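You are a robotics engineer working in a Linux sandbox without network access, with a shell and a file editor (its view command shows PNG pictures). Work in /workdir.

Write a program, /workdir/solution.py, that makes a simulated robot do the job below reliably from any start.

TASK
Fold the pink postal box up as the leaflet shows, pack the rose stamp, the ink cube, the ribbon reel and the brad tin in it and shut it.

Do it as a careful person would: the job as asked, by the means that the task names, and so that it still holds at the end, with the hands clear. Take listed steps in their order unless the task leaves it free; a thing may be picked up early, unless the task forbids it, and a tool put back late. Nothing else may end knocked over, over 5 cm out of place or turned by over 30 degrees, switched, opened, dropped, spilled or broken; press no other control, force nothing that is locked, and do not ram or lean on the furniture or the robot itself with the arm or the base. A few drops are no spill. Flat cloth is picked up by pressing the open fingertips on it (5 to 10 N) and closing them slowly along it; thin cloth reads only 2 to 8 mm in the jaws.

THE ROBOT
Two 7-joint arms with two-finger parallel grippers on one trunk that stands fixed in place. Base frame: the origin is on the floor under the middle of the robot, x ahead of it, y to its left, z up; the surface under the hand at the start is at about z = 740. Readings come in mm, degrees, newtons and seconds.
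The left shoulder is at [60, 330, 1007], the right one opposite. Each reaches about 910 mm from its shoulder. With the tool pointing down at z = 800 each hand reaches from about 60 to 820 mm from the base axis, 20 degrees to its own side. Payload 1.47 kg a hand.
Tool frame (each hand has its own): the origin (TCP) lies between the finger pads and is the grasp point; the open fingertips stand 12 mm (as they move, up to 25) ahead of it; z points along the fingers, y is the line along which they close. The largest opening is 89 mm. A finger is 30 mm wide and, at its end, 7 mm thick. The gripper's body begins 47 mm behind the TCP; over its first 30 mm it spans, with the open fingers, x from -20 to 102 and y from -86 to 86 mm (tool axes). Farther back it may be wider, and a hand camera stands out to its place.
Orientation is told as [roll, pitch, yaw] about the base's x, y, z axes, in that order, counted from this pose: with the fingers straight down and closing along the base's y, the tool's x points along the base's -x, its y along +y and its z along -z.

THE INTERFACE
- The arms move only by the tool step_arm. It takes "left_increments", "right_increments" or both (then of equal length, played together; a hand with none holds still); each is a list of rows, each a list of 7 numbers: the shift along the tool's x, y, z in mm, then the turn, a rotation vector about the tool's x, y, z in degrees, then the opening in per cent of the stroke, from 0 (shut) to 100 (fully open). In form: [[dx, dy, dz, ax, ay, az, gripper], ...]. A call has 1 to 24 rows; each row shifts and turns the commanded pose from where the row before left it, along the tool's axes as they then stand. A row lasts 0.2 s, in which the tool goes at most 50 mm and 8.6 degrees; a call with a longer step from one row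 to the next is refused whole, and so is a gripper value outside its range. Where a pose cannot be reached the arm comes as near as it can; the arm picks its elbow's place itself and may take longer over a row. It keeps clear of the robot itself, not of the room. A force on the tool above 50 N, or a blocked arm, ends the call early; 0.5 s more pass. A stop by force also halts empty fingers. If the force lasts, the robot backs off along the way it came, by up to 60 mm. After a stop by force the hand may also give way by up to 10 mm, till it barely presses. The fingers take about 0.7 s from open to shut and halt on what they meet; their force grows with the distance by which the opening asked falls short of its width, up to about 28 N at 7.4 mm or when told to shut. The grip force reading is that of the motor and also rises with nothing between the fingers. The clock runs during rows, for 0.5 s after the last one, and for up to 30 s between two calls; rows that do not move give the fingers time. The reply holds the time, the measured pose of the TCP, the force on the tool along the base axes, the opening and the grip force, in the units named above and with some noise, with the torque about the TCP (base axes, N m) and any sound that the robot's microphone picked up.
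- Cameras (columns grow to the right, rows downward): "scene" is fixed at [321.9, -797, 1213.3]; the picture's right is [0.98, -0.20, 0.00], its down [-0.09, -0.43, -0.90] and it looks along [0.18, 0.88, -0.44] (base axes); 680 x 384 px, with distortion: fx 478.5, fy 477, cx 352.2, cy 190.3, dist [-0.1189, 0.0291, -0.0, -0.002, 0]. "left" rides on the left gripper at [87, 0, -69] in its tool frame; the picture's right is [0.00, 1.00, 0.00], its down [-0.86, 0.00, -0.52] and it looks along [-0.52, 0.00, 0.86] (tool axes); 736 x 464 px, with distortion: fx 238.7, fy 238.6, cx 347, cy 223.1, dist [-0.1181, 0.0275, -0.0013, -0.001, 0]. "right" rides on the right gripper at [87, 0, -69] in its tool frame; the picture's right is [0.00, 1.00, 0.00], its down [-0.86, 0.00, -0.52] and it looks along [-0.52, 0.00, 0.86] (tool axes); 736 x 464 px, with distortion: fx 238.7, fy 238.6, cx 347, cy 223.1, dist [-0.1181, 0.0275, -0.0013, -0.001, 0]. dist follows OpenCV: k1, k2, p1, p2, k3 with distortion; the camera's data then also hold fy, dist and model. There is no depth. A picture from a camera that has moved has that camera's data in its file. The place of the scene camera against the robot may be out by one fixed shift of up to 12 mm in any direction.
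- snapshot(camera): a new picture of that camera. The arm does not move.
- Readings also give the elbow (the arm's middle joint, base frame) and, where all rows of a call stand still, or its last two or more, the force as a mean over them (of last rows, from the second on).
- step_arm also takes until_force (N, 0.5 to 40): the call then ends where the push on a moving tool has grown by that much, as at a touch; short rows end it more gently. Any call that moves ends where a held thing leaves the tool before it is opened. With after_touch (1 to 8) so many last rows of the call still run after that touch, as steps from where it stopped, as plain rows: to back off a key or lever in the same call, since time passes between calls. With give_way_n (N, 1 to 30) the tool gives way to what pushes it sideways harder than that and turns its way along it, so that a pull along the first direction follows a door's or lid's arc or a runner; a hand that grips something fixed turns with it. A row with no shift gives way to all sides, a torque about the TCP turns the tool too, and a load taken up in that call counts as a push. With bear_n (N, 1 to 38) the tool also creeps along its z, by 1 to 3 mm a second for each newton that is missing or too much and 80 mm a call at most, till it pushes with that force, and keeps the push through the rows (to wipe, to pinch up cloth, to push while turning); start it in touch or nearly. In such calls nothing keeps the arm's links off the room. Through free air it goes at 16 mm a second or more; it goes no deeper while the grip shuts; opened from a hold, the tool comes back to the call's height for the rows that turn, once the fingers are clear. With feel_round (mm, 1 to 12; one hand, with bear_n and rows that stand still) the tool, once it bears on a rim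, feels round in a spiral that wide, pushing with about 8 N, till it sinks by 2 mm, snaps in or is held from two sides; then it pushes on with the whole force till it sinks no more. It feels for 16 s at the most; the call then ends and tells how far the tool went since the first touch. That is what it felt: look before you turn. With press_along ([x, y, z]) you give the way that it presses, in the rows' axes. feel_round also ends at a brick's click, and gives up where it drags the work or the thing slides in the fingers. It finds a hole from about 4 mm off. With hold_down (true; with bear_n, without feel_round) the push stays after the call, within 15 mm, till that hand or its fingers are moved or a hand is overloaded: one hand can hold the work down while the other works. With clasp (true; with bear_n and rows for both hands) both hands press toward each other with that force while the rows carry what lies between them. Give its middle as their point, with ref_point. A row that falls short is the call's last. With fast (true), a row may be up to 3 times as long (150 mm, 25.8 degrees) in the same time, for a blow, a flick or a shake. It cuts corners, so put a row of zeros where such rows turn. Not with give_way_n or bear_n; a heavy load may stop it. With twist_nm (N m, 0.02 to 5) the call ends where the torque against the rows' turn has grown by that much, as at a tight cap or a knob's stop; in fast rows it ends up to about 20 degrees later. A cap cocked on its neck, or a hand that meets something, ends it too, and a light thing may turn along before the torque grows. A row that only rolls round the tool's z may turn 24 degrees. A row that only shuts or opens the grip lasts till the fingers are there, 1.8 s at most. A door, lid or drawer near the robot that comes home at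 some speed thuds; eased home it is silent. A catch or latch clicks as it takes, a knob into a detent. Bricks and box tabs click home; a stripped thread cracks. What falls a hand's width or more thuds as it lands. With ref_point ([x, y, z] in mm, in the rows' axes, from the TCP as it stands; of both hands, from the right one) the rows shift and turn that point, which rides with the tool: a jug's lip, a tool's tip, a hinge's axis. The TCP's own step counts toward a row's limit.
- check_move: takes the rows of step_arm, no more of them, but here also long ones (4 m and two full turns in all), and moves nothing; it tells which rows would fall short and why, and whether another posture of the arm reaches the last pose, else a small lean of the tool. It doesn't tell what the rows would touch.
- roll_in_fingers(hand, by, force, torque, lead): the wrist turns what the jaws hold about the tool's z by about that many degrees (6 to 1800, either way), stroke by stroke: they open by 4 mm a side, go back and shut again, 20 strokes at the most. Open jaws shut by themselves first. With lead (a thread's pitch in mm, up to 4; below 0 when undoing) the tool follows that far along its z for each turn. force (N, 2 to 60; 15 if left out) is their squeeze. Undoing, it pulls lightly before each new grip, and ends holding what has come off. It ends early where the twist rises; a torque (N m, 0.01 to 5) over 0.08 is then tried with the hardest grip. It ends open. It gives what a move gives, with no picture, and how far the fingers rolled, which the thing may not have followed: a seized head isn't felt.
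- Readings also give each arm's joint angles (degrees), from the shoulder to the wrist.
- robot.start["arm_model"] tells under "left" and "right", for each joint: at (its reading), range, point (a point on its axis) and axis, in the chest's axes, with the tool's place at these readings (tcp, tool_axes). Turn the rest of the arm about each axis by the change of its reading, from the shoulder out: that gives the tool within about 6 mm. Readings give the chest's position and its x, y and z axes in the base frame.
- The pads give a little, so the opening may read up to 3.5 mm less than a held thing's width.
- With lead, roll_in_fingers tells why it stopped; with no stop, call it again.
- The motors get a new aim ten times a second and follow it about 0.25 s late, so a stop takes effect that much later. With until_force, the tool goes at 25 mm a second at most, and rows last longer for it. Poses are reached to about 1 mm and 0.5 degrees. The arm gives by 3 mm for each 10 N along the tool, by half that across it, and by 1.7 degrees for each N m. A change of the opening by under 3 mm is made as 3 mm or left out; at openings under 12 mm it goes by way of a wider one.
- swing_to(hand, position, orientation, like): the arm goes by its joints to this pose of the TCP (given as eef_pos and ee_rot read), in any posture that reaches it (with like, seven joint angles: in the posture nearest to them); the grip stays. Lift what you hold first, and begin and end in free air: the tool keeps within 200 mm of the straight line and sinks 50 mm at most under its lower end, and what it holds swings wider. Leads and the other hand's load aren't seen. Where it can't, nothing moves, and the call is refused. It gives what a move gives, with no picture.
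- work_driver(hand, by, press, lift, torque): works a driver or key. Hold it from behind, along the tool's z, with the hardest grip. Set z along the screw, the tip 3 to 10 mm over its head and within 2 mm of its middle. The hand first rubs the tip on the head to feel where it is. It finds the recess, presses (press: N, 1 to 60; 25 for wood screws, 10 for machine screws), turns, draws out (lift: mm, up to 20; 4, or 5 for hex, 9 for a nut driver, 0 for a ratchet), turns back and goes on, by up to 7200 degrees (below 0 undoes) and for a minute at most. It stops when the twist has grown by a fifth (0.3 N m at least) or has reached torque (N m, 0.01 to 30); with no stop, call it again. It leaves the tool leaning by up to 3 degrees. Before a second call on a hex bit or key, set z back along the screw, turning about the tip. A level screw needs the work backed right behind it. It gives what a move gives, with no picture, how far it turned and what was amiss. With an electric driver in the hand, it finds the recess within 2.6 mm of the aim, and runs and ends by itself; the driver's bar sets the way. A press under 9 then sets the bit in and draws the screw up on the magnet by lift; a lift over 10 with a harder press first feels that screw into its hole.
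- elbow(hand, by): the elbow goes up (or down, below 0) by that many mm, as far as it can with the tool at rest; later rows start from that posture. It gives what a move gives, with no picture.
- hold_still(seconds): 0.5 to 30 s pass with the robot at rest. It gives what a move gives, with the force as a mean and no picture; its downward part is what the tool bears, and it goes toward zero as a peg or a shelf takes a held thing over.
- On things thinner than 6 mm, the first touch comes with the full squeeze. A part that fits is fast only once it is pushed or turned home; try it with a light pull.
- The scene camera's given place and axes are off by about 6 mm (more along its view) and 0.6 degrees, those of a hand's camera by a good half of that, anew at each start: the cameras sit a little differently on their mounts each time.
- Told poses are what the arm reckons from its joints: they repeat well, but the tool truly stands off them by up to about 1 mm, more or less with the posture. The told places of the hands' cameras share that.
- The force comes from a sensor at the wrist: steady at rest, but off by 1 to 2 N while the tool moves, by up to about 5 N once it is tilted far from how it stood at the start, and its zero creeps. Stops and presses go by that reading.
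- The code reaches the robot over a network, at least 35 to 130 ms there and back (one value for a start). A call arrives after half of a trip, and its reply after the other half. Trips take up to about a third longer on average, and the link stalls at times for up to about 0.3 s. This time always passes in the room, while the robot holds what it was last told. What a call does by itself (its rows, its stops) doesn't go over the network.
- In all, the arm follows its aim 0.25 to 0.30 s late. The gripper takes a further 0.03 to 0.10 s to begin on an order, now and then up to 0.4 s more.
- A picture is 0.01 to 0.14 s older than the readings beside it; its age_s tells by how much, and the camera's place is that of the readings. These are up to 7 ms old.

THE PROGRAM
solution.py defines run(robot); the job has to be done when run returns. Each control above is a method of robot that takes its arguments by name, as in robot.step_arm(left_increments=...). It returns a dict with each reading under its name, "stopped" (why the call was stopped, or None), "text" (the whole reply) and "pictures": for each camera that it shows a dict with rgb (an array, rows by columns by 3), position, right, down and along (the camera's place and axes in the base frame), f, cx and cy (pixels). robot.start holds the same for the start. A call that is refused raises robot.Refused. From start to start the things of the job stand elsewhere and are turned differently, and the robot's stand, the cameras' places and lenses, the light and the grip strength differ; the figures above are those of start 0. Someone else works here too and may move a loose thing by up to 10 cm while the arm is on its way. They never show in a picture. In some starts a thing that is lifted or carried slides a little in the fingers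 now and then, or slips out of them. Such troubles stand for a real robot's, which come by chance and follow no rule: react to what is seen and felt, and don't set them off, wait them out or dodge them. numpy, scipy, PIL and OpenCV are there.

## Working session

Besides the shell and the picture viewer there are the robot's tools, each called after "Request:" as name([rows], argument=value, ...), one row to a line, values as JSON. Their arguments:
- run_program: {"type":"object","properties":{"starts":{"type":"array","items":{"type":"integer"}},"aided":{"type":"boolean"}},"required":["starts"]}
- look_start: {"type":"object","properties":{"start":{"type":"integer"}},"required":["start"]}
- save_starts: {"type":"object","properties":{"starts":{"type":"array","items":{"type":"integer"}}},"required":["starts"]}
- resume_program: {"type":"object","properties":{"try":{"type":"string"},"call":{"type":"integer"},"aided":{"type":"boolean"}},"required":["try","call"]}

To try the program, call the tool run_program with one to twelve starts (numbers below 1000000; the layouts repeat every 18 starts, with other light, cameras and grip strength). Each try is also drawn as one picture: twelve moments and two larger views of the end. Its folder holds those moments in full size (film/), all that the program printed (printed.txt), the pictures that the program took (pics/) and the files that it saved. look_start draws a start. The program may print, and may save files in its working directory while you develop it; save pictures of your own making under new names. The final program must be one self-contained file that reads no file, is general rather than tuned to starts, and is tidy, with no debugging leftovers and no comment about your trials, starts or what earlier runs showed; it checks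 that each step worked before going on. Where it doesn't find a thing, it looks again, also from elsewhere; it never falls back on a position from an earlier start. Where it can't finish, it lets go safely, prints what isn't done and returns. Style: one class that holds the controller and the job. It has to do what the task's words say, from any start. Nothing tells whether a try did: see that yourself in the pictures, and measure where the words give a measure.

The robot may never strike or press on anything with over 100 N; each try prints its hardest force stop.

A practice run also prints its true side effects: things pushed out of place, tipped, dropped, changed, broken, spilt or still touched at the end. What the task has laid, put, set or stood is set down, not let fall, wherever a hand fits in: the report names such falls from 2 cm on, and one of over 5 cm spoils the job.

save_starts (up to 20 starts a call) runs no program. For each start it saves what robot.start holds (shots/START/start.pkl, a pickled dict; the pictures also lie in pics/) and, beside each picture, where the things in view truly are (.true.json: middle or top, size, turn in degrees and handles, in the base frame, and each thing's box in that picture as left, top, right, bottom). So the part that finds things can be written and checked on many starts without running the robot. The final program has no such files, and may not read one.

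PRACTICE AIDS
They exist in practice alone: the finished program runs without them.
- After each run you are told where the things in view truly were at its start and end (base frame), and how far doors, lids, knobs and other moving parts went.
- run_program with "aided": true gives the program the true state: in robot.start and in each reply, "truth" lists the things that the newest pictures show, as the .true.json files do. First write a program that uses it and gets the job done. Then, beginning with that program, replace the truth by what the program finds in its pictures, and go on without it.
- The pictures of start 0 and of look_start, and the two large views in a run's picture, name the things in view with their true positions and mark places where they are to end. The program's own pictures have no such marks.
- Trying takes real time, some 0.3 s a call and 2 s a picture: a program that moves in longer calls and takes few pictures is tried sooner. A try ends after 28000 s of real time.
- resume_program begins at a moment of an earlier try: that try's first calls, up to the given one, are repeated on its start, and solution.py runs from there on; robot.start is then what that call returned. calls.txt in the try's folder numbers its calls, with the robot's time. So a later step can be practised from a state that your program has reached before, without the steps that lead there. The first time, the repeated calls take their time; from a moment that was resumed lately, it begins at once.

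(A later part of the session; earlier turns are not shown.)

```bash
cd /workdir; cat src/e_setup.py dev/hooks.py dev/build.py
```

```text
    # ------------------------------------------------------------------ surveying

    def view_from(self, *viewpoints):
        """Takes pictures with both hands, the right one mirroring the left one's poses."""
        views = []
        for x, y, z, yaw in viewpoints:
            self.travel({hand: Pose(vec(x, y * SIGN[hand], TABLE + z), tool(yaw * SIGN[hand]), 0)
                         for hand in HANDS})
            views += [self.snap(hand) for hand in HANDS]
        return views

    def unwind(self):
        """Brings both arms into the posture from which their wrists can turn as needed."""
        for hand in HANDS:
            like = vec(60, -25, -28, 122, -12, 81, -142)
            if self.now[f'{hand}_joint angles'][0] < -20:
                like[:3] = like[0] - 180, -like[1], like[2] + 180
            self.take(self.robot.swing_to(hand=hand, position=[390, 170 * SIGN[hand], TABLE + 324],
                                          orientation=[0, 0, 0], like=like.tolist()))
            self.sync(hand)

    def survey(self):
        """Finds the blank, the four things, the table's edge and what else stands about."""
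        views = []
        for viewpoints in (SURVEY, WIDER_SURVEY):
            views += self.view_from(*viewpoints)
            place = self.find_blank(views[:2] + views[8:])
            if self.find_things(views) and place is not None:
                break
        else:
            return False
        reverse = abs(wrap(place[2])) > 90
        self.mirror = -1 if reverse else 1
        self.front_hand, self.back_hand = HANDS[::self.mirror]
        self.set_place((*place[:2], wrap(place[2] + 180 * reverse)))
        if self.fit(views, mounts=True, reaches=(14, 10, 6, 4, 3, 2, 2)) < 500:
            return False
        self.find_things(views)
        self.map_table(views)
        return True

    def find_things(self, views):
        """Updates the places of the things that aren't packed. Returns whether all are seen."""
        found = {name: self.spot(name, views) for name in THINGS if not self.packed(name)}
        self.things.update({name: place for name, place in found.items() if place is not None})
        return all(place is not None for place in found.values())

    def recheck(self, *unsure):
        """Looks at the box and the loose things from above, and from elsewhere if need be."""
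        views = self.view_from(*SURVEY[1:3])
        if not self.find_things(views):
            views += self.view_from(SURVEY[3], *WIDER_SURVEY)
            self.find_things(views)
        self.track(views, unsure)

    # ------------------------------------------------------------------ making room

    def room_distance(self, points, place, parts=len(WORK_ROOM)):
        """How far base-frame points lie outside the room that the box takes at `place`."""
        x, y, _ = ((np.c_[points[:, :2] - place[:2], points[:, 0]] @ turn(Z, place[2]))
                   * (1, self.mirror, 1)).T
        x0, x1, y0, y1 = WORK_ROOM[:parts].T[..., None]
        return np.hypot(np.clip(x, x0, x1) - x, np.clip(y, y0, y1) - y).min(0)

    def in_the_way(self, place, parts=len(WORK_ROOM)):
        return [name for name, spot in self.things.items() if not self.packed(name)
                and self.room_distance(spot[None], place, parts)[0] < THINGS[name].radius + 3]

    def choose_place(self):
        """Where both hands reach all round the box, on the table and clear of other things."""
        def cost(place):
            ideal = (((place - (425, 20 * self.mirror, 0)) / (22, 45, 7)) ** 2).sum()
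            overhang = self.table_edge + 8 - place[0] + 81.5 * np.abs(cos_sin(place[2])).sum()
            crowding = (self.room_distance(clutter, place) < 12).sum()
            return ideal + max(overhang, 0) + min(crowding, 30) + 1.5 * len(self.in_the_way(place))

        clutter = self.clutter[self.clutter[:, 0] < 720]
        places = np.array(list(product(range(395, 480, 10), range(-140, 141, 20), (-8, -4, 0, 4, 8))))
        best = min(places * 1.0, key=cost)
        return self.place if cost(self.place) < cost(best) + .7 else best

    def free_spot(self, name, places):
        """The nearest spot on the table where a thing is out of the box's way at all `places`."""
        spots = self.table_grid(0, 12, (560, 0), (200, 380)).reshape(-1, 3)
        others = [spot[:2] for other, spot in self.things.items() if other != name]
        room = np.min([self.room_distance(spots, place) for place in places], 0) - 10
        gaps = np.min([room, cKDTree(others).query(spots[:, :2])[0] - 30,
                       spots[:, 0] - self.table_edge - 20,
                       cKDTree(np.r_[self.clutter[:, :2], [(0, 0)]]).query(spots[:, :2])[0] - 20], 0)
        away = np.linalg.norm(spots[:, :2] - self.things[name][:2], axis=1)
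        score = np.minimum(gaps, THINGS[name].radius + 15) - away / 40 - (spots[:, 0] - 640).clip(0) / 5
        return self.to_box(spots[score.argmax()])

    def make_room(self, place):
        """Moves aside the things that the box would meet on its way to `place` or need room there."""
        places = np.linspace(self.place, place, 12)
        names = self.in_the_way(place) + [name for stage in places for name in self.in_the_way(stage, 4)]
        for name in dict.fromkeys(names):
            self.carry(name, self.free_spot(name, places))

    def place_blank(self):
        """Draws the blank by its near wall to where it can be worked on."""
        self.let_go()
        goal = self.choose_place()
        self.make_room(goal)
        if goal is not self.place:
            hand, axes = self.back_hand, tool(-90)
            self.park(self.front_hand)
            self.travel({hand: self.at((-81.5, -20, 75), axes, 36)})
            self.look()
            self.lower(hand, self.at((-81.5, -20, 24), axes, 36))
            if not 1.5 < self.grip(hand, 0) < 6:
                raise RuntimeError('the near wall is not between the fingers')
            path = []
            for stage in np.linspace(self.place, goal, 8)[1:]:
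                self.set_place(stage)
                path.append(self.at((-81.5, -20, 23), axes))
            self.go(hand, *path, step=20)
            self.grip(hand, 30)
        self.recheck()
        self.make_room(self.place)
        return np.linalg.norm((self.place - goal) * (1, .5, 3)) < 25

    # ------------------------------------------------------------------ carrying things

    def plan_carry(self, name, target):
        """Chooses a hand and its poses for taking a thing up and setting it down at `target`."""
        def grasp(point, yaw, lean, gap):
            axes, (c, s) = tool(yaw) @ turn(Y, lean), cos_sin(abs(lean))
            middle = point + Z * max(11, 3 + 7 * c + 15 * s)
            return Pose(middle - axes[:, 2] * (tip_lead(thing.width) - 7), axes, thing.width + gap)

        def options(point, yaws, lean, gap, enough):
            poses = [grasp(point, yaw, lean, gap) for yaw in yaws]
            rated = [(min(self.clearance(pose, tops), enough) * 10 / enough, pose) for pose in poses]
            return {hand: [(score, bearings(hand, pose.axes)[0], pose) for score, pose in rated
                           if self.reaches(hand, pose) and self.reaches(hand, self.above(pose, 70))]
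                    for hand in HANDS}

        thing, (x, y, yaw), tops = THINGS[name], self.things[name], self.obstacles(name)
        source = vec(x, y, TABLE + 3 * self.packed(name, 30))
        period = 15 if thing.round else 90 if thing.length == thing.width else 180
        plans = []
        for lean in (0, 12, -12, 24, -24, 36, -36):
            takes = options(source, yaw + np.arange(0, 360, period), lean, 20, 10)
            puts = options(self.to_base(target), self.place[2] + np.arange(0, 360, 15), lean, 8, 3.5)
            for hand in HANDS:
                present = bearings(hand, self.told[hand].axes)[0]
                effort = .15 * abs(lean) + np.linalg.norm(self.told[hand].position - source) / 200
                plans += [(take[0] + put[0] - effort - (abs(take[1] - put[1]) + abs(take[1] - present)) / 100,
                           hand, take[2], put[2]) for take, put in product(takes[hand], puts[hand])]
        if not plans:
            raise RuntimeError(f'the {name} is out of reach')
        return max(plans, key=lambda plan: plan[0])[1:]

    @staticmethod
    def above(pose, height):
        return pose._replace(position=pose.position + Z * height)

    def aim_at(self, name, target):
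        """Brings a hand over a thing and looks, till the thing is seen right under it."""
        hand, take, put = self.plan_carry(name, target)
        for _ in range(4):
            self.park(HANDS[hand == 'left'])
            self.travel({hand: self.above(take, 55)})
            seen = self.spot(name, [self.snap(hand)], 1.5, middle=self.things[name][:2], reach=(150, 150))
            if seen is None:
                break
            self.things[name], before = seen, (hand, take)
            hand, take, put = self.plan_carry(name, target)
            if (hand == before[0] and np.linalg.norm(take.position - before[1].position) < 15
                    and abs(take.axes - before[1].axes).max() < .3):
                return hand, take, put
        raise RuntimeError(f'the {name} is not where it was')

    def carry(self, name, target):
        """Takes a thing up and sets it down at a point of the box frame."""
        self.let_go()
        hand, take, put = self.aim_at(name, target)
        width = THINGS[name].width
        self.go(hand, self.above(take, 55), self.above(take, 26))
        self.lower(hand, take)
        if abs(self.grip(hand, width - 10) - width + 1.5) > 5:
            raise RuntimeError(f'the {name} is not between the fingers')
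        take, put = (pose._replace(gap=width - 10) for pose in (take, put))
        self.carrying, self.way_back = name, (hand, take)
        x, y, _ = self.to_box(take.position)
        self.go(hand, self.above(take, 30), step=20)
        if y < -90 and target[1] > -90:
            self.travel({hand: take._replace(position=self.to_base((max(x, 190), -50, 100)))})
        self.set_down(hand, put)
        self.things[name] = vec(*self.to_base(target)[:2], self.things[name][2]
                                + bearings(hand, put.axes)[0] - bearings(hand, take.axes)[0])
        return hand

    def set_down(self, hand, pose):
        """Lowers the carried thing till it stands, and lets go of it."""
        width = THINGS[self.carrying].width
        self.travel({hand: self.above(pose, 65)})
        if self.pose(hand).gap < width - 7:
            raise RuntimeError(f'the {self.carrying} has slipped')
        self.go(hand, self.above(pose, 14), step=20)
        self.go(hand, self.above(pose, -3), step=2, until_force=2.5)
        self.carrying = None
        self.grip(hand, width + 8)
        self.go(hand, self.above(self.told[hand], 30), self.above(self.told[hand], 70), step=20)

    def packed(self, name, slack=0):
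        """Whether a thing lies in the box, clear of where the wings and the flap go."""
        if name not in self.things or 'back' not in self.creased:
            return False
        thing, place = THINGS[name], self.things[name]
        x, y, _ = self.to_box(vec(*place[:2], TABLE))
        c, s = np.abs(cos_sin(place[2] - self.place[2]))
        across, along = ((thing.radius,) * 2 if thing.round else
                         (vec(c, s) * thing.length + vec(s, c) * thing.width) / 2)
        return abs(x) + across < 73 + slack and -80 - slack < y - along and y + along < 64 + slack

    def pack(self, name):
        """Sets a thing down in the box, as near its berth as the others allow."""
        if not self.packed(name):
            radius = THINGS[name].radius
            spots = np.array(list(product(np.linspace(radius - 68, 68 - radius, 21),
                                          np.linspace(radius - 66, 58 - radius, 21), [3])))
            cost = np.linalg.norm(spots[:, :2] - THINGS[name].berth, axis=1)
            for other, place in self.things.items():
                if other != name:
                    gaps = np.linalg.norm(self.to_base(spots)[:, :2] - place[:2], axis=1)
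                    cost += 30 * (radius + THINGS[other].radius + 4 - gaps).clip(0)
            self.look_inside(self.carry(name, spots[cost.argmin()]))
        return self.packed(name)

    def look_inside(self, hand):
        """Sees which things lie in the box, and where."""
        yaw = bearings(hand, self.told[hand].axes)[0]
        self.travel({hand: Pose(self.to_base((0, 0, 160)), tool(yaw), STROKE)})
        views = [self.snap(hand)]
        for name in THINGS:
            seen = self.spot(name, views, 1.5, floor=3, middle=self.place[:2], reach=(110, 110))
            if seen is not None:
                self.things[name] = seen
            elif self.packed(name, 30):
                del self.things[name]
                raise RuntimeError(f'the {name} is not seen in the box')


# ================================================================== development hooks
import sys, pickle, base64, zlib, time, traceback
np.set_printoptions(suppress=True, precision=1, linewidth=250)
class Counted:
    def __init__(s, robot): s.r, s.n, s.start, s.Refused, s.truth, s.fresh = robot, 0, robot.start, robot.Refused, {}, {}; s.note(robot.start)
    def note(s, reply):
        s.fresh = {t['name'].replace('pink postal box', '').strip() or 'box': t for t in reply.get('truth', [])}; s.truth.update(s.fresh)
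    def __getattr__(s, name):
        def call(**k):
            s.n += 1; reply = getattr(s.r, name)(**k); s.note(reply); return reply
        return call
class Done(BaseException): pass
class Dev(BoxPacker):
    def names(s):
        a, b = ('right', 'left')[::s.mirror]
        m = {'front': 'front wall', 'rim': 'wall top', 'inner': 'inner wall', 'back': 'back wall', 'lid': 'lid', 'flap': 'lid flap'}
        for mine, theirs in (('near', a), ('far', b)):
            m.update({mine: theirs + ' side', mine + ' wing': theirs + ' lid wing', mine + ' back ear': theirs + ' back ear', mine + ' front ear': theirs + ' front ear'})
        return m
    def true_state(s, T):
        ang = {m: T[t]['now'] for m, t in s.names().items() if t in T}; b = T.get('box')
        return (vec(*b['centre'][:2], wrap(b['yaw'] - 180 * (s.mirror > 0))) if b else None), ang
    @staticmethod
    def short(n): return {'front': 'fw', 'rim': 'wt', 'inner': 'iw', 'back': 'bw', 'lid': 'lid', 'flap': 'fl', 'near': 'N', 'far': 'F'}.get(n) or n[0].upper() + ''.join(w[0] for w in n.split()[1:])
    def out(s, *a): print(*a, file=LOG, flush=True)
    def where(s):
        f, names = sys._getframe(2), []
        while f:
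            if f.f_code.co_name not in ('move', 'go', 'take', 'attempt', 'work', 'run', 'look', 'track', '<module>') and f.f_globals is globals(): names.append(f'{f.f_code.co_name}:{f.f_lineno}')
            f = f.f_back
        return '<'.join(names[:2])
    def take(s, reply):
        r = BoxPacker.take(s, reply); place, ang = s.true_state(s.robot.fresh); b = s.robot.fresh.get('box')
        hs = ' '.join(f"{c}{s.tip(h)}{s.force(h)}g{s.pose(h).gap:.0f}" for c, h in (('F', s.front_hand), ('K', s.back_hand)))
        hs = re.sub(r'\[ +', '[', re.sub(r' +', ' ', hs))
        s.out(f"{s.robot.n} t{reply['t']:.0f} {s.where()} {hs} |", ' '.join(f'{s.short(n)}{a:.0f}' for n, a in ang.items() if abs(a) > .6), *([*place, f"t{b['tilt']}"] if b else []), reply.get('heard', ''), ('STOP ' + r[:90]) if r else '')
        for h in HANDS:
            q = reply[f'{h}_joint angles']
            if abs(q[6]) > 171 or abs(q[4]) > 171 or abs(q[0]) > 171 or abs(q[2]) > 171 or abs(q[1]) > 112 or q[3] < 15: s.out('   LIMIT', h, q)
        extra = [l for l in reply['text'].split('\n') if l and not re.match(r'(t|left|right|chest|heard|stopped|truth)[ _:]', l)]
        if extra and not r: s.out('   TEXT', ' / '.join(extra)[:300])
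        return r
    def snap(s, hand):
        v = BoxPacker.snap(s, hand); v['n'] = s.robot.n; v['truth'] = dict(s.robot.fresh); return v
    def state(s): return {k: v for k, v in s.__dict__.items() if k not in ('robot', 'edges', 'now')}
    def track(s, views, unsure=()):
        T = {k: t for v in views for k, t in v['truth'].items()}; place, ang = s.true_state(T)
        rec = dict(pics=[(v['n'], v['hand']) for v in views], unsure=unsure, mirror=s.mirror, mounts=s.mounts, whites=s.whites, place=s.place.copy(), angles=dict(s.angles), creased=list(s.creased), true_place=place, true_angles=ang, where=s.where())
        LOOKS.append(rec); err = ''; t0 = time.process_time()
        try: BoxPacker.track(s, views, unsure)
        except RuntimeError as e:
            err = str(e)
            if not CONFIG['aid']: s.out('  LOOK failed'); raise
        s.out(f"  LOOK {s.robot.n} cover {s.cover(views):.2f} cpu {time.process_time() - t0:.1f} place {s.place} err {s.place - place if place is not None else None}", ' '.join(f"{s.short(n)}{s.angles[n]:.0f}" + (f"({s.angles[n] - ang[n]:+.0f})" if n in ang else '') for n in s.creased), err)
        if CONFIG['aid']:
            if place is not None and (abs(s.place - place) > (2.5, 2.5, 1.5)).any(): s.set_place(place); s.out('  OVERRIDE place')
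            for n, a in ang.items():
                if abs(s.angles[n] - a) > 4 and n in s.creased: s.angles[n] = a; s.out('  OVERRIDE', n)
    def spot(s, name, views, *a, **k):
        r = BoxPacker.spot(s, name, views, *a, **k); t = {k: t for v in views for k, t in v['truth'].items()}.get(name)
        s.out(f'  SPOT {s.robot.n} {name} {r}', *([t['centre'], t['yaw'], 'tilt', t['tilt']] if t else [])); return r
    def choose_place(s):
        r = BoxPacker.choose_place(s); s.out('  PLACE', r, 'edge', s.table_edge, 'from', s.place); return r
    def back_off(s):
        s.out('  BACKOFF'); BoxPacker.back_off(s)
    def attempt(s, what, step, *args):
        if CONFIG['until'] and CONFIG['until'] in what: raise Done
        STATES[what] = (s.robot.n, pickle.dumps(Dev.plain(s.state()))); s.out(f'== {what} call {s.robot.n}'); res = []
        def logged(*a):
            if len(res) >= CONFIG['tries']: raise Done
            try: ok = step(*a)
            except Exception as e: res.append(f'!{str(e)[:70]}'); s.out('  SNAG', e); raise
            res.append('ok' if ok else 'no'); s.out('  RESULT', res[-1]); return ok
        try: BoxPacker.attempt(s, what, logged, *args)
        finally:
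            if res != ['ok']: print(what, f'[{STATES[what][0]}-{s.robot.n}]', res)
    @staticmethod
    def plain(d):
        d = dict(d); d['told'] = {h: tuple(p) for h, p in d['told'].items()}; d['way_back'] = None; return d
    def unwind(s):
        if not CONFIG['state']: BoxPacker.unwind(s)
    def steps(s):
        steps = BoxPacker.steps(s)
        return steps[[st[0] for st in steps].index(CONFIG['from']):] if CONFIG['state'] else steps
def run(robot):
    global LOG, LOOKS, STATES
    LOG, LOOKS, STATES = open('log.txt', 'w'), [], {}; r = Counted(robot)
    if CONFIG['state']:
        n, st = pickle.loads(zlib.decompress(base64.b64decode(CONFIG['state']))); st = pickle.loads(st); r.start = dict(r.start, arm_model=st['arm_model']); r.n = n
    b = Dev(r)
    if CONFIG['state']: b.__dict__.update(st); b.told = {h: Pose(*p) for h, p in b.told.items()}
    try: b.work()
    except Done: pass
    except Exception: print(traceback.format_exc()[-900:])
    finally:
        pickle.dump(LOOKS, open('looks.pkl', 'wb')); pickle.dump(STATES, open('states.pkl', 'wb'))
        print('end', r.n, 'calls', round(b.now['t']), 's', ' '.join(f'{b.short(n)}{a:.0f}' for n, a in b.true_state(r.truth)[1].items() if abs(a) > .6))
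"""build.py [final] [aid=1] [until=word] [tries=n] [resume=RUN_DIR:word]"""
import sys, glob, pickle, base64, zlib
src = ''.join(open(f).read() for f in sorted(glob.glob('/workdir/src/[a-z]_*.py')))
o = dict(a.split('=', 1) if '=' in a else (a, 1) for a in sys.argv[1:])
if 'final' not in o:
    c = dict(aid=int(o.get('aid', 0)), until=o.get('until'), tries=int(o.get('tries', 9)), state=None)
    if 'resume' in o:
        d, w = o['resume'].split(':'); S = pickle.load(open(f'/workdir/runs/{d}/states.pkl', 'rb')); k = [k for k in S if w in k][0]
        c.update({'from': k, 'state': base64.b64encode(zlib.compress(pickle.dumps(S[k]))).decode()}); print('resume', d, 'call', S[k][0], k)
    src += f'\n\nCONFIG = {c!r}\n' + open('/workdir/dev/hooks.py').read()
open('/workdir/solution.py', 'w').write(src); compile(src, 'solution.py', 'exec')
```

```bash
cd /workdir; cut -c1-230 runs/061_start17/log.txt | head -70; ls runs/061_start17
```

```text
1 t1 unwind:734<unwind:1481 F[389.7 170.2 311.9][-0.2 0.3 0.3]g89 K[446.8 -246.4 309.2][0. 0.3 0. ]g89 |  414.0 24.0 9.0 t0  
2 t2 unwind:734<unwind:1481 F[389.9 170.2 311.9][0.2 0.3 0.1]g89 K[390.4 -170. 310.9][0.2 -0.1 0. ]g89 |  414.0 24.0 9.0 t0  
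== find the blank and the four things call 2
3 t4 travel:364<view_from:723 F[389.9 170.1 299.5][0. 0.1 0.1]g0 K[390. -169.7 300.4][0.1 0.1 0. ]g0 |  414.0 24.0 9.0 t0  
4 t5 travel:365<view_from:723 F[389.9 170.2 299.5][-0.2 0.1 0.1]g0 K[390. -169.7 300.4][0. 0.1 -0.1]g0 |  414.0 24.0 9.0 t0  
7 t9 travel:364<view_from:723 F[471.3 189.2 269.5][0.2 -0.1 0.2]g0 K[469.9 -190.1 269.9][-0.1 0.1 0. ]g0 |  414.0 24.0 9.0 t0  
8 t10 travel:365<view_from:723 F[471.2 189.2 269.5][0. 0. 0.1]g0 K[469.6 -190.1 269.7][0. 0.2 -0.1]g0 |  414.0 24.0 9.0 t0  
11 t14 travel:364<view_from:723 F[589.8 150.1 269.6][0.1 -0.2 -0.2]g0 K[590. -150.1 269.5][0. 0. -0.1]g0 |  414.0 24.0 9.0 t0  
12 t15 travel:365<view_from:723 F[589.6 149.7 269.5][-0.1 -0.2 -0.3]g0 K[589.8 -150.2 269.5][-0.1 -0.1 0. ]g0 |  414.0 24.0 9.0 t0  
15 t17 travel:364<view_from:723 F[479.9 130.1 189.4][0.2 0.1 -0.3]g0 K[480.4 -130. 189.1][0.2 -0.2 0.2]g0 |  414.0 24.0 9.0 t0  
16 t18 travel:365<view_from:723 F[480.1 130.1 189.4][0.3 0.1 0. ]g0 K[480.6 -130.2 189.1][0.2 -0.1 0.2]g0 |  414.0 24.0 9.0 t0  
  SPOT 18 rose stamp [604. -66.  27.] [601.0, -68.0, 750.0] 28.0 tilt 0
  SPOT 18 ink cube [619.  87.   9.] [623.0, 87.0, 750.0] 8.0 tilt 0
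  SPOT 18 ribbon reel [ 643. -159.    0.] [641.0, -158.0, 750.0] 55.0 tilt 0
  SPOT 18 brad tin [ 616. -348.    0.] [613.0, -347.0, 750.0] 116.0 tilt 0
  SPOT 18 rose stamp [601. -69.  27.] [601.0, -68.0, 750.0] 28.0 tilt 0
  SPOT 18 ink cube [622.  87.   9.] [623.0, 87.0, 750.0] 8.0 tilt 0
  SPOT 18 ribbon reel [ 643. -159.    0.] [641.0, -158.0, 750.0] 55.0 tilt 0
  SPOT 18 brad tin [ 613. -345.    0.] [613.0, -347.0, 750.0] 116.0 tilt 0
  RESULT ok
== fold the near side wall call 18
19 t27 travel:364<park:373 F[82. 93.2 189.4][-0.1 0. 0. ]g0 K[-102.1 -414. 264. ][-0.1 0.4 0. ]g0 |  414.0 24.0 9.0 t0  
20 t28 travel:365<park:373 F[82.2 93.6 189.4][0.1 0.2 0.1]g0 K[-101.9 -413.9 264. ][-0.3 0.1 0.1]g0 |  414.0 24.0 9.0 t0  
21 t30 travel:364<hold_floor:970 F[15.9 24.9 74.7][-0.1 0.3 0. ]g0 K[-102.1 -414. 264. ][0.2 0.1 -0.1]g0 |  414.0 24.0 9.0 t0  
22 t31 travel:365<hold_floor:970 F[15.8 24.8 74.5][-0.1 0.3 0.2]g0 K[-102. -414. 264.][0.3 -0. -0.2]g0 |  414.0 24.0 9.0 t0  
  LOOK 24 cover 0.98 cpu 0.1 place [414.4  23.7   9.2] err [ 0.4 -0.3  0.2]  
25 t32 hold_floor:972<fold_side:1071 F[15.9 24.8 14.4][-0.2 -0.5 0.3]g0 K[-101.7 -413.3 264. ][0.2 -0.1 -0.1]g0 |  414.0 24.0 9.0 t0  
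26 t34 hold_floor:974<fold_side:1071 F[15.5 24.5 6.2][-0.4 0.3 0.3]g0 K[-101.7 -413.3 264. ][0.2 -0. -0.2]g0 |  415.0 24.0 9.0 t0  STOP stopped in row 5 (left hand): the force on the tool changed by as much as was asked; the c
27 t35 hold_floor:976<fold_side:1071 F[15.1 24.7 5.5][2.9 -3.8 18.1]g0 K[-101.9 -413.2 264.1][0.3 -0. -0.1]g0 |  415.0 24.0 9.0 t0  
28 t36 hold_floor:976<fold_side:1071 F[15.1 24.7 5.5][0.9 -3.6 26.8]g0 K[-102. -413.3 264.1][0.2 -0. -0.2]g0 |  415.0 24.0 9.0 t0  
29 t37 hold_floor:976<fold_side:1071 F[15.1 24.7 5.4][1.8 -1.1 27.5]g0 K[-102. -413.2 264.1][0.2 -0. -0.2]g0 |  415.0 24.0 9.0 t0  
30 t41 travel:364<fold_side:1072 F[15.1 24.7 5.4][1.8 -1.2 27.3]g0 K[-145.1 -35. 75.1][0.1 -0.1 -0.1]g0 |  415.0 24.0 9.0 t0  
31 t42 travel:365<fold_side:1072 F[15.1 24.7 5.4][1.5 -1.1 27.4]g0 K[-145.6 -35. 75. ][0.2 0.1 -0.1]g0 |  415.0 24.0 9.0 t0  
  LOOK 33 cover 0.95 cpu 0.4 place [415.   21.    9.3] err [-0.  -3.   0.3] N1(+1) 
  OVERRIDE place
34 t44 lift_edge:1026<fold_side:1076 F[14.4 24.6 5.4][1.9 -1.1 27.3]g0 K[-144.3 -34.8 26.9][-0. -0.2 -0.2]g0 |  415.0 24.0 9.0 t0  
35 t45 lower:306<lift_edge:1027 F[14.3 24.6 5.4][1.8 -1. 27.4]g0 K[-144.2 -35.3 3.4][-0.1 -0.1 -0.1]g0 |  415.0 24.0 9.0 t0  
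36 t46 settle:300<lift_edge:1028 F[14.3 24.6 5.4][1.5 -1.2 27.5]g0 K[-144.2 -35.2 3.5][-0. -0.1 0. ]g0 |  415.0 24.0 9.0 t0  
37 t47 lift_edge:1031<fold_side:1076 F[14.3 24.6 5.4][1.6 -1.1 27.5]g0 K[-144.4 -34.2 0.7][-0.1 0. 0. ]g0 |  415.0 24.0 9.0 t0  
38 t48 lift_edge:1031<fold_side:1076 F[14.3 24.6 5.4][1.8 -1.1 27.4]g0 K[-144.7 -34.4 -0.3][0. 0.1 0.1]g0 |  414.0 24.0 9.0 t0  
39 t49 lift_edge:1031<fold_side:1076 F[14.3 24.6 5.4][1.7 -1.2 27.3]g0 K[-144.5 -34.3 -0.8][-1.6 0.3 2.6]g0 |  414.0 24.0 9.0 t0  
40 t50 lift_edge:1035<fold_side:1076 F[14.3 24.6 5.4][1.6 -1. 27.8]g0 K[-142.7 -34.3 -0.6][-0.2 0.2 -0.2]g0 |  414.0 24.0 9.0 t0  
41 t51 lift_edge:1038<fold_side:1076 F[14.3 24.6 5.4][1.5 -1.2 27.2]g0 K[-138.6 -35.2 -0.3][-0.7 -0.5 1.2]g0 |  414.0 24.0 9.0 t0  
42 t52 lift_edge:1038<fold_side:1076 F[14.3 24.6 5.4][1.8 -1.1 27.3]g0 K[-137.5 -34.7 1.4][-2.9 -0.5 4.7]g0 |  414.0 24.0 9.0 t0  
43 t53 lift_edge:1047<fold_side:1076 F[14.2 24.6 5.5][6.4 0. 29.8]g0 K[-129.6 -33. 2.2][-1.2 -0.1 2.4]g0 |  414.0 24.0 9.0 t0  
44 t55 lift_edge:1050<fold_side:1076 F[14.3 24.6 5.5][6.1 -0. 30.1]g0 K[-111.9 -35. 29.7][-0.1 -0.2 -0.3]g0 |  414.0 24.0 9.0 t0  
45 t56 lift_edge:1051<fold_side:1076 F[14.2 24.7 5.4][-0.8 -1. 30.3]g0 K[-135. -34.9 7.5][0. 0. 0.1]g0 |  414.0 24.0 9.0 t0  
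46 t58 fold_side:1078<logged:1471 F[14.1 24.6 5.4][-1.1 -1.1 30.5]g0 K[-117.2 -48. 32.4][-0.1 0.3 -0.2]g0 |  414.0 24.0 9.0 t0  
47 t59 fold_side:1081<logged:1471 F[14.2 24.6 5.4][-1. -0.8 30.5]g0 K[-117.7 -48.1 65.1][0.2 0.4 -0.1]g0 |  414.0 24.0 9.0 t0  
  RESULT no
48 t61 travel:364<fold_side:1072 F[14.2 24.6 5.4][-1. -0.8 30.5]g0 K[-144.9 -35.1 75.4][0.2 0.2 0.2]g0 |  414.0 24.0 9.0 t0  
49 t62 travel:365<fold_side:1072 F[14.2 24.6 5.4][-1.2 -0.9 30.6]g0 K[-144.9 -35. 75.1][0.1 -0. 0. ]g0 |  414.0 24.0 9.0 t0  
  LOOK 51 cover 0.95 cpu 0.4 place [414.9  22.1   9.3] err [ 0.9 -1.9  0.3] N1(+1) 
52 t63 lift_edge:1026<fold_side:1076 F[14.8 26.4 5.4][-1.1 -0.8 30.4]g0 K[-144.6 -35.4 27.5][-0.1 0. -0.1]g0 |  414.0 24.0 9.0 t0  
53 t65 lower:306<lift_edge:1027 F[14.8 26.4 5.4][-1.1 -1. 30.4]g0 K[-145.2 -34.8 3.6][0.1 0.2 0.1]g0 |  414.0 24.0 9.0 t0  
54 t66 settle:300<lift_edge:1028 F[14.8 26.4 5.4][-1.2 -0.9 30.5]g0 K[-145.2 -34.8 3.8][0. 0.2 0. ]g0 |  414.0 24.0 9.0 t0  
55 t67 lift_edge:1031<fold_side:1076 F[14.8 26.4 5.4][-1. -1. 30.7]g0 K[-144.5 -35. 0.7][-0. -0.1 0. ]g0 |  414.0 24.0 9.0 t0  
56 t68 lift_edge:1031<fold_side:1076 F[14.8 26.4 5.4][-1.1 -0.7 30.5]g0 K[-143.6 -34.9 -0.9][0.2 -1.3 2. ]g0 |  414.0 24.0 9.0 t0  
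57 t69 lift_edge:1035<fold_side:1076 F[14.8 26.4 5.4][-1. -0.9 30.9]g0 K[-142.1 -34.6 -0.7][-0. -0.1 0. ]g0 |  414.0 24.0 9.0 t0  
58 t70 lift_edge:1038<fold_side:1076 F[14.8 26.4 5.4][-0.9 -1. 30.4]g0 K[-139. -35.4 -0.6][-2.4 0.9 -0.1]g0 |  414.0 24.0 9.0 t0  
59 t71 lift_edge:1047<fold_side:1076 F[14.8 26.4 5.4][6.5 0.7 29.9]g0 K[-130.3 -34.1 2.1][-1.3 -0.2 2.1]g0 |  414.0 24.0 9.0 t0  
60 t73 lift_edge:1050<fold_side:1076 F[14.7 26.4 5.4][6.2 1.1 30.3]g0 K[-112.2 -35. 29.2][-0.3 -0. 0. ]g0 |  414.0 24.0 9.0 t0  
61 t74 lift_edge:1051<fold_side:1076 F[14.7 26.4 5.4][1.2 -0.3 30.2]g0 K[-136.2 -35.7 6.6][-0. -0.2 0.2]g0 |  414.0 24.0 9.0 t0  
62 t76 fold_side:1078<logged:1471 F[14.7 26.4 5.4][1.1 -0.7 30.1]g0 K[-117.2 -47.9 32.6][-0.4 -0. -0.2]g0 |  414.0 24.0 9.0 t0  
63 t77 fold_side:1081<logged:1471 F[14.7 26.4 5.4][1. -1. 30.3]g0 K[-119. -49.3 65.1][0.1 -0.2 -0.2]g0 |  414.0 24.0 9.0 t0  
  RESULT no
64 t78 travel:364<fold_side:1072 F[14.7 26.4 5.4][1.2 -0.7 29.8]g0 K[-145.6 -35.5 75.1][-0. -0.1 -0.1]g0 |  414.0 24.0 9.0 t0  
65 t79 travel:365<fold_side:1072 F[14.7 26.4 5.4][1.1 -0.7 29.8]g0 K[-145.3 -35.6 75. ][-0. -0.1 0. ]g0 |  414.0 24.0 9.0 t0  
  LOOK 67 cover 0.96 cpu 0.4 place [414.9  21.7   9.3] err [ 0.9 -2.3  0.3] N1(+1) 
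68 t81 lift_edge:1026<fold_side:1076 F[14.7 26.8 5.4][1.1 -0.9 30. ]g0 K[-144.1 -35. 27.1][-0.2 0. -0.1]g0 |  414.0 24.0 9.0 t0  
calls.txt
film
film.png
log.txt
looks.pkl
pics
printed.txt
solution.py
states.pkl
```

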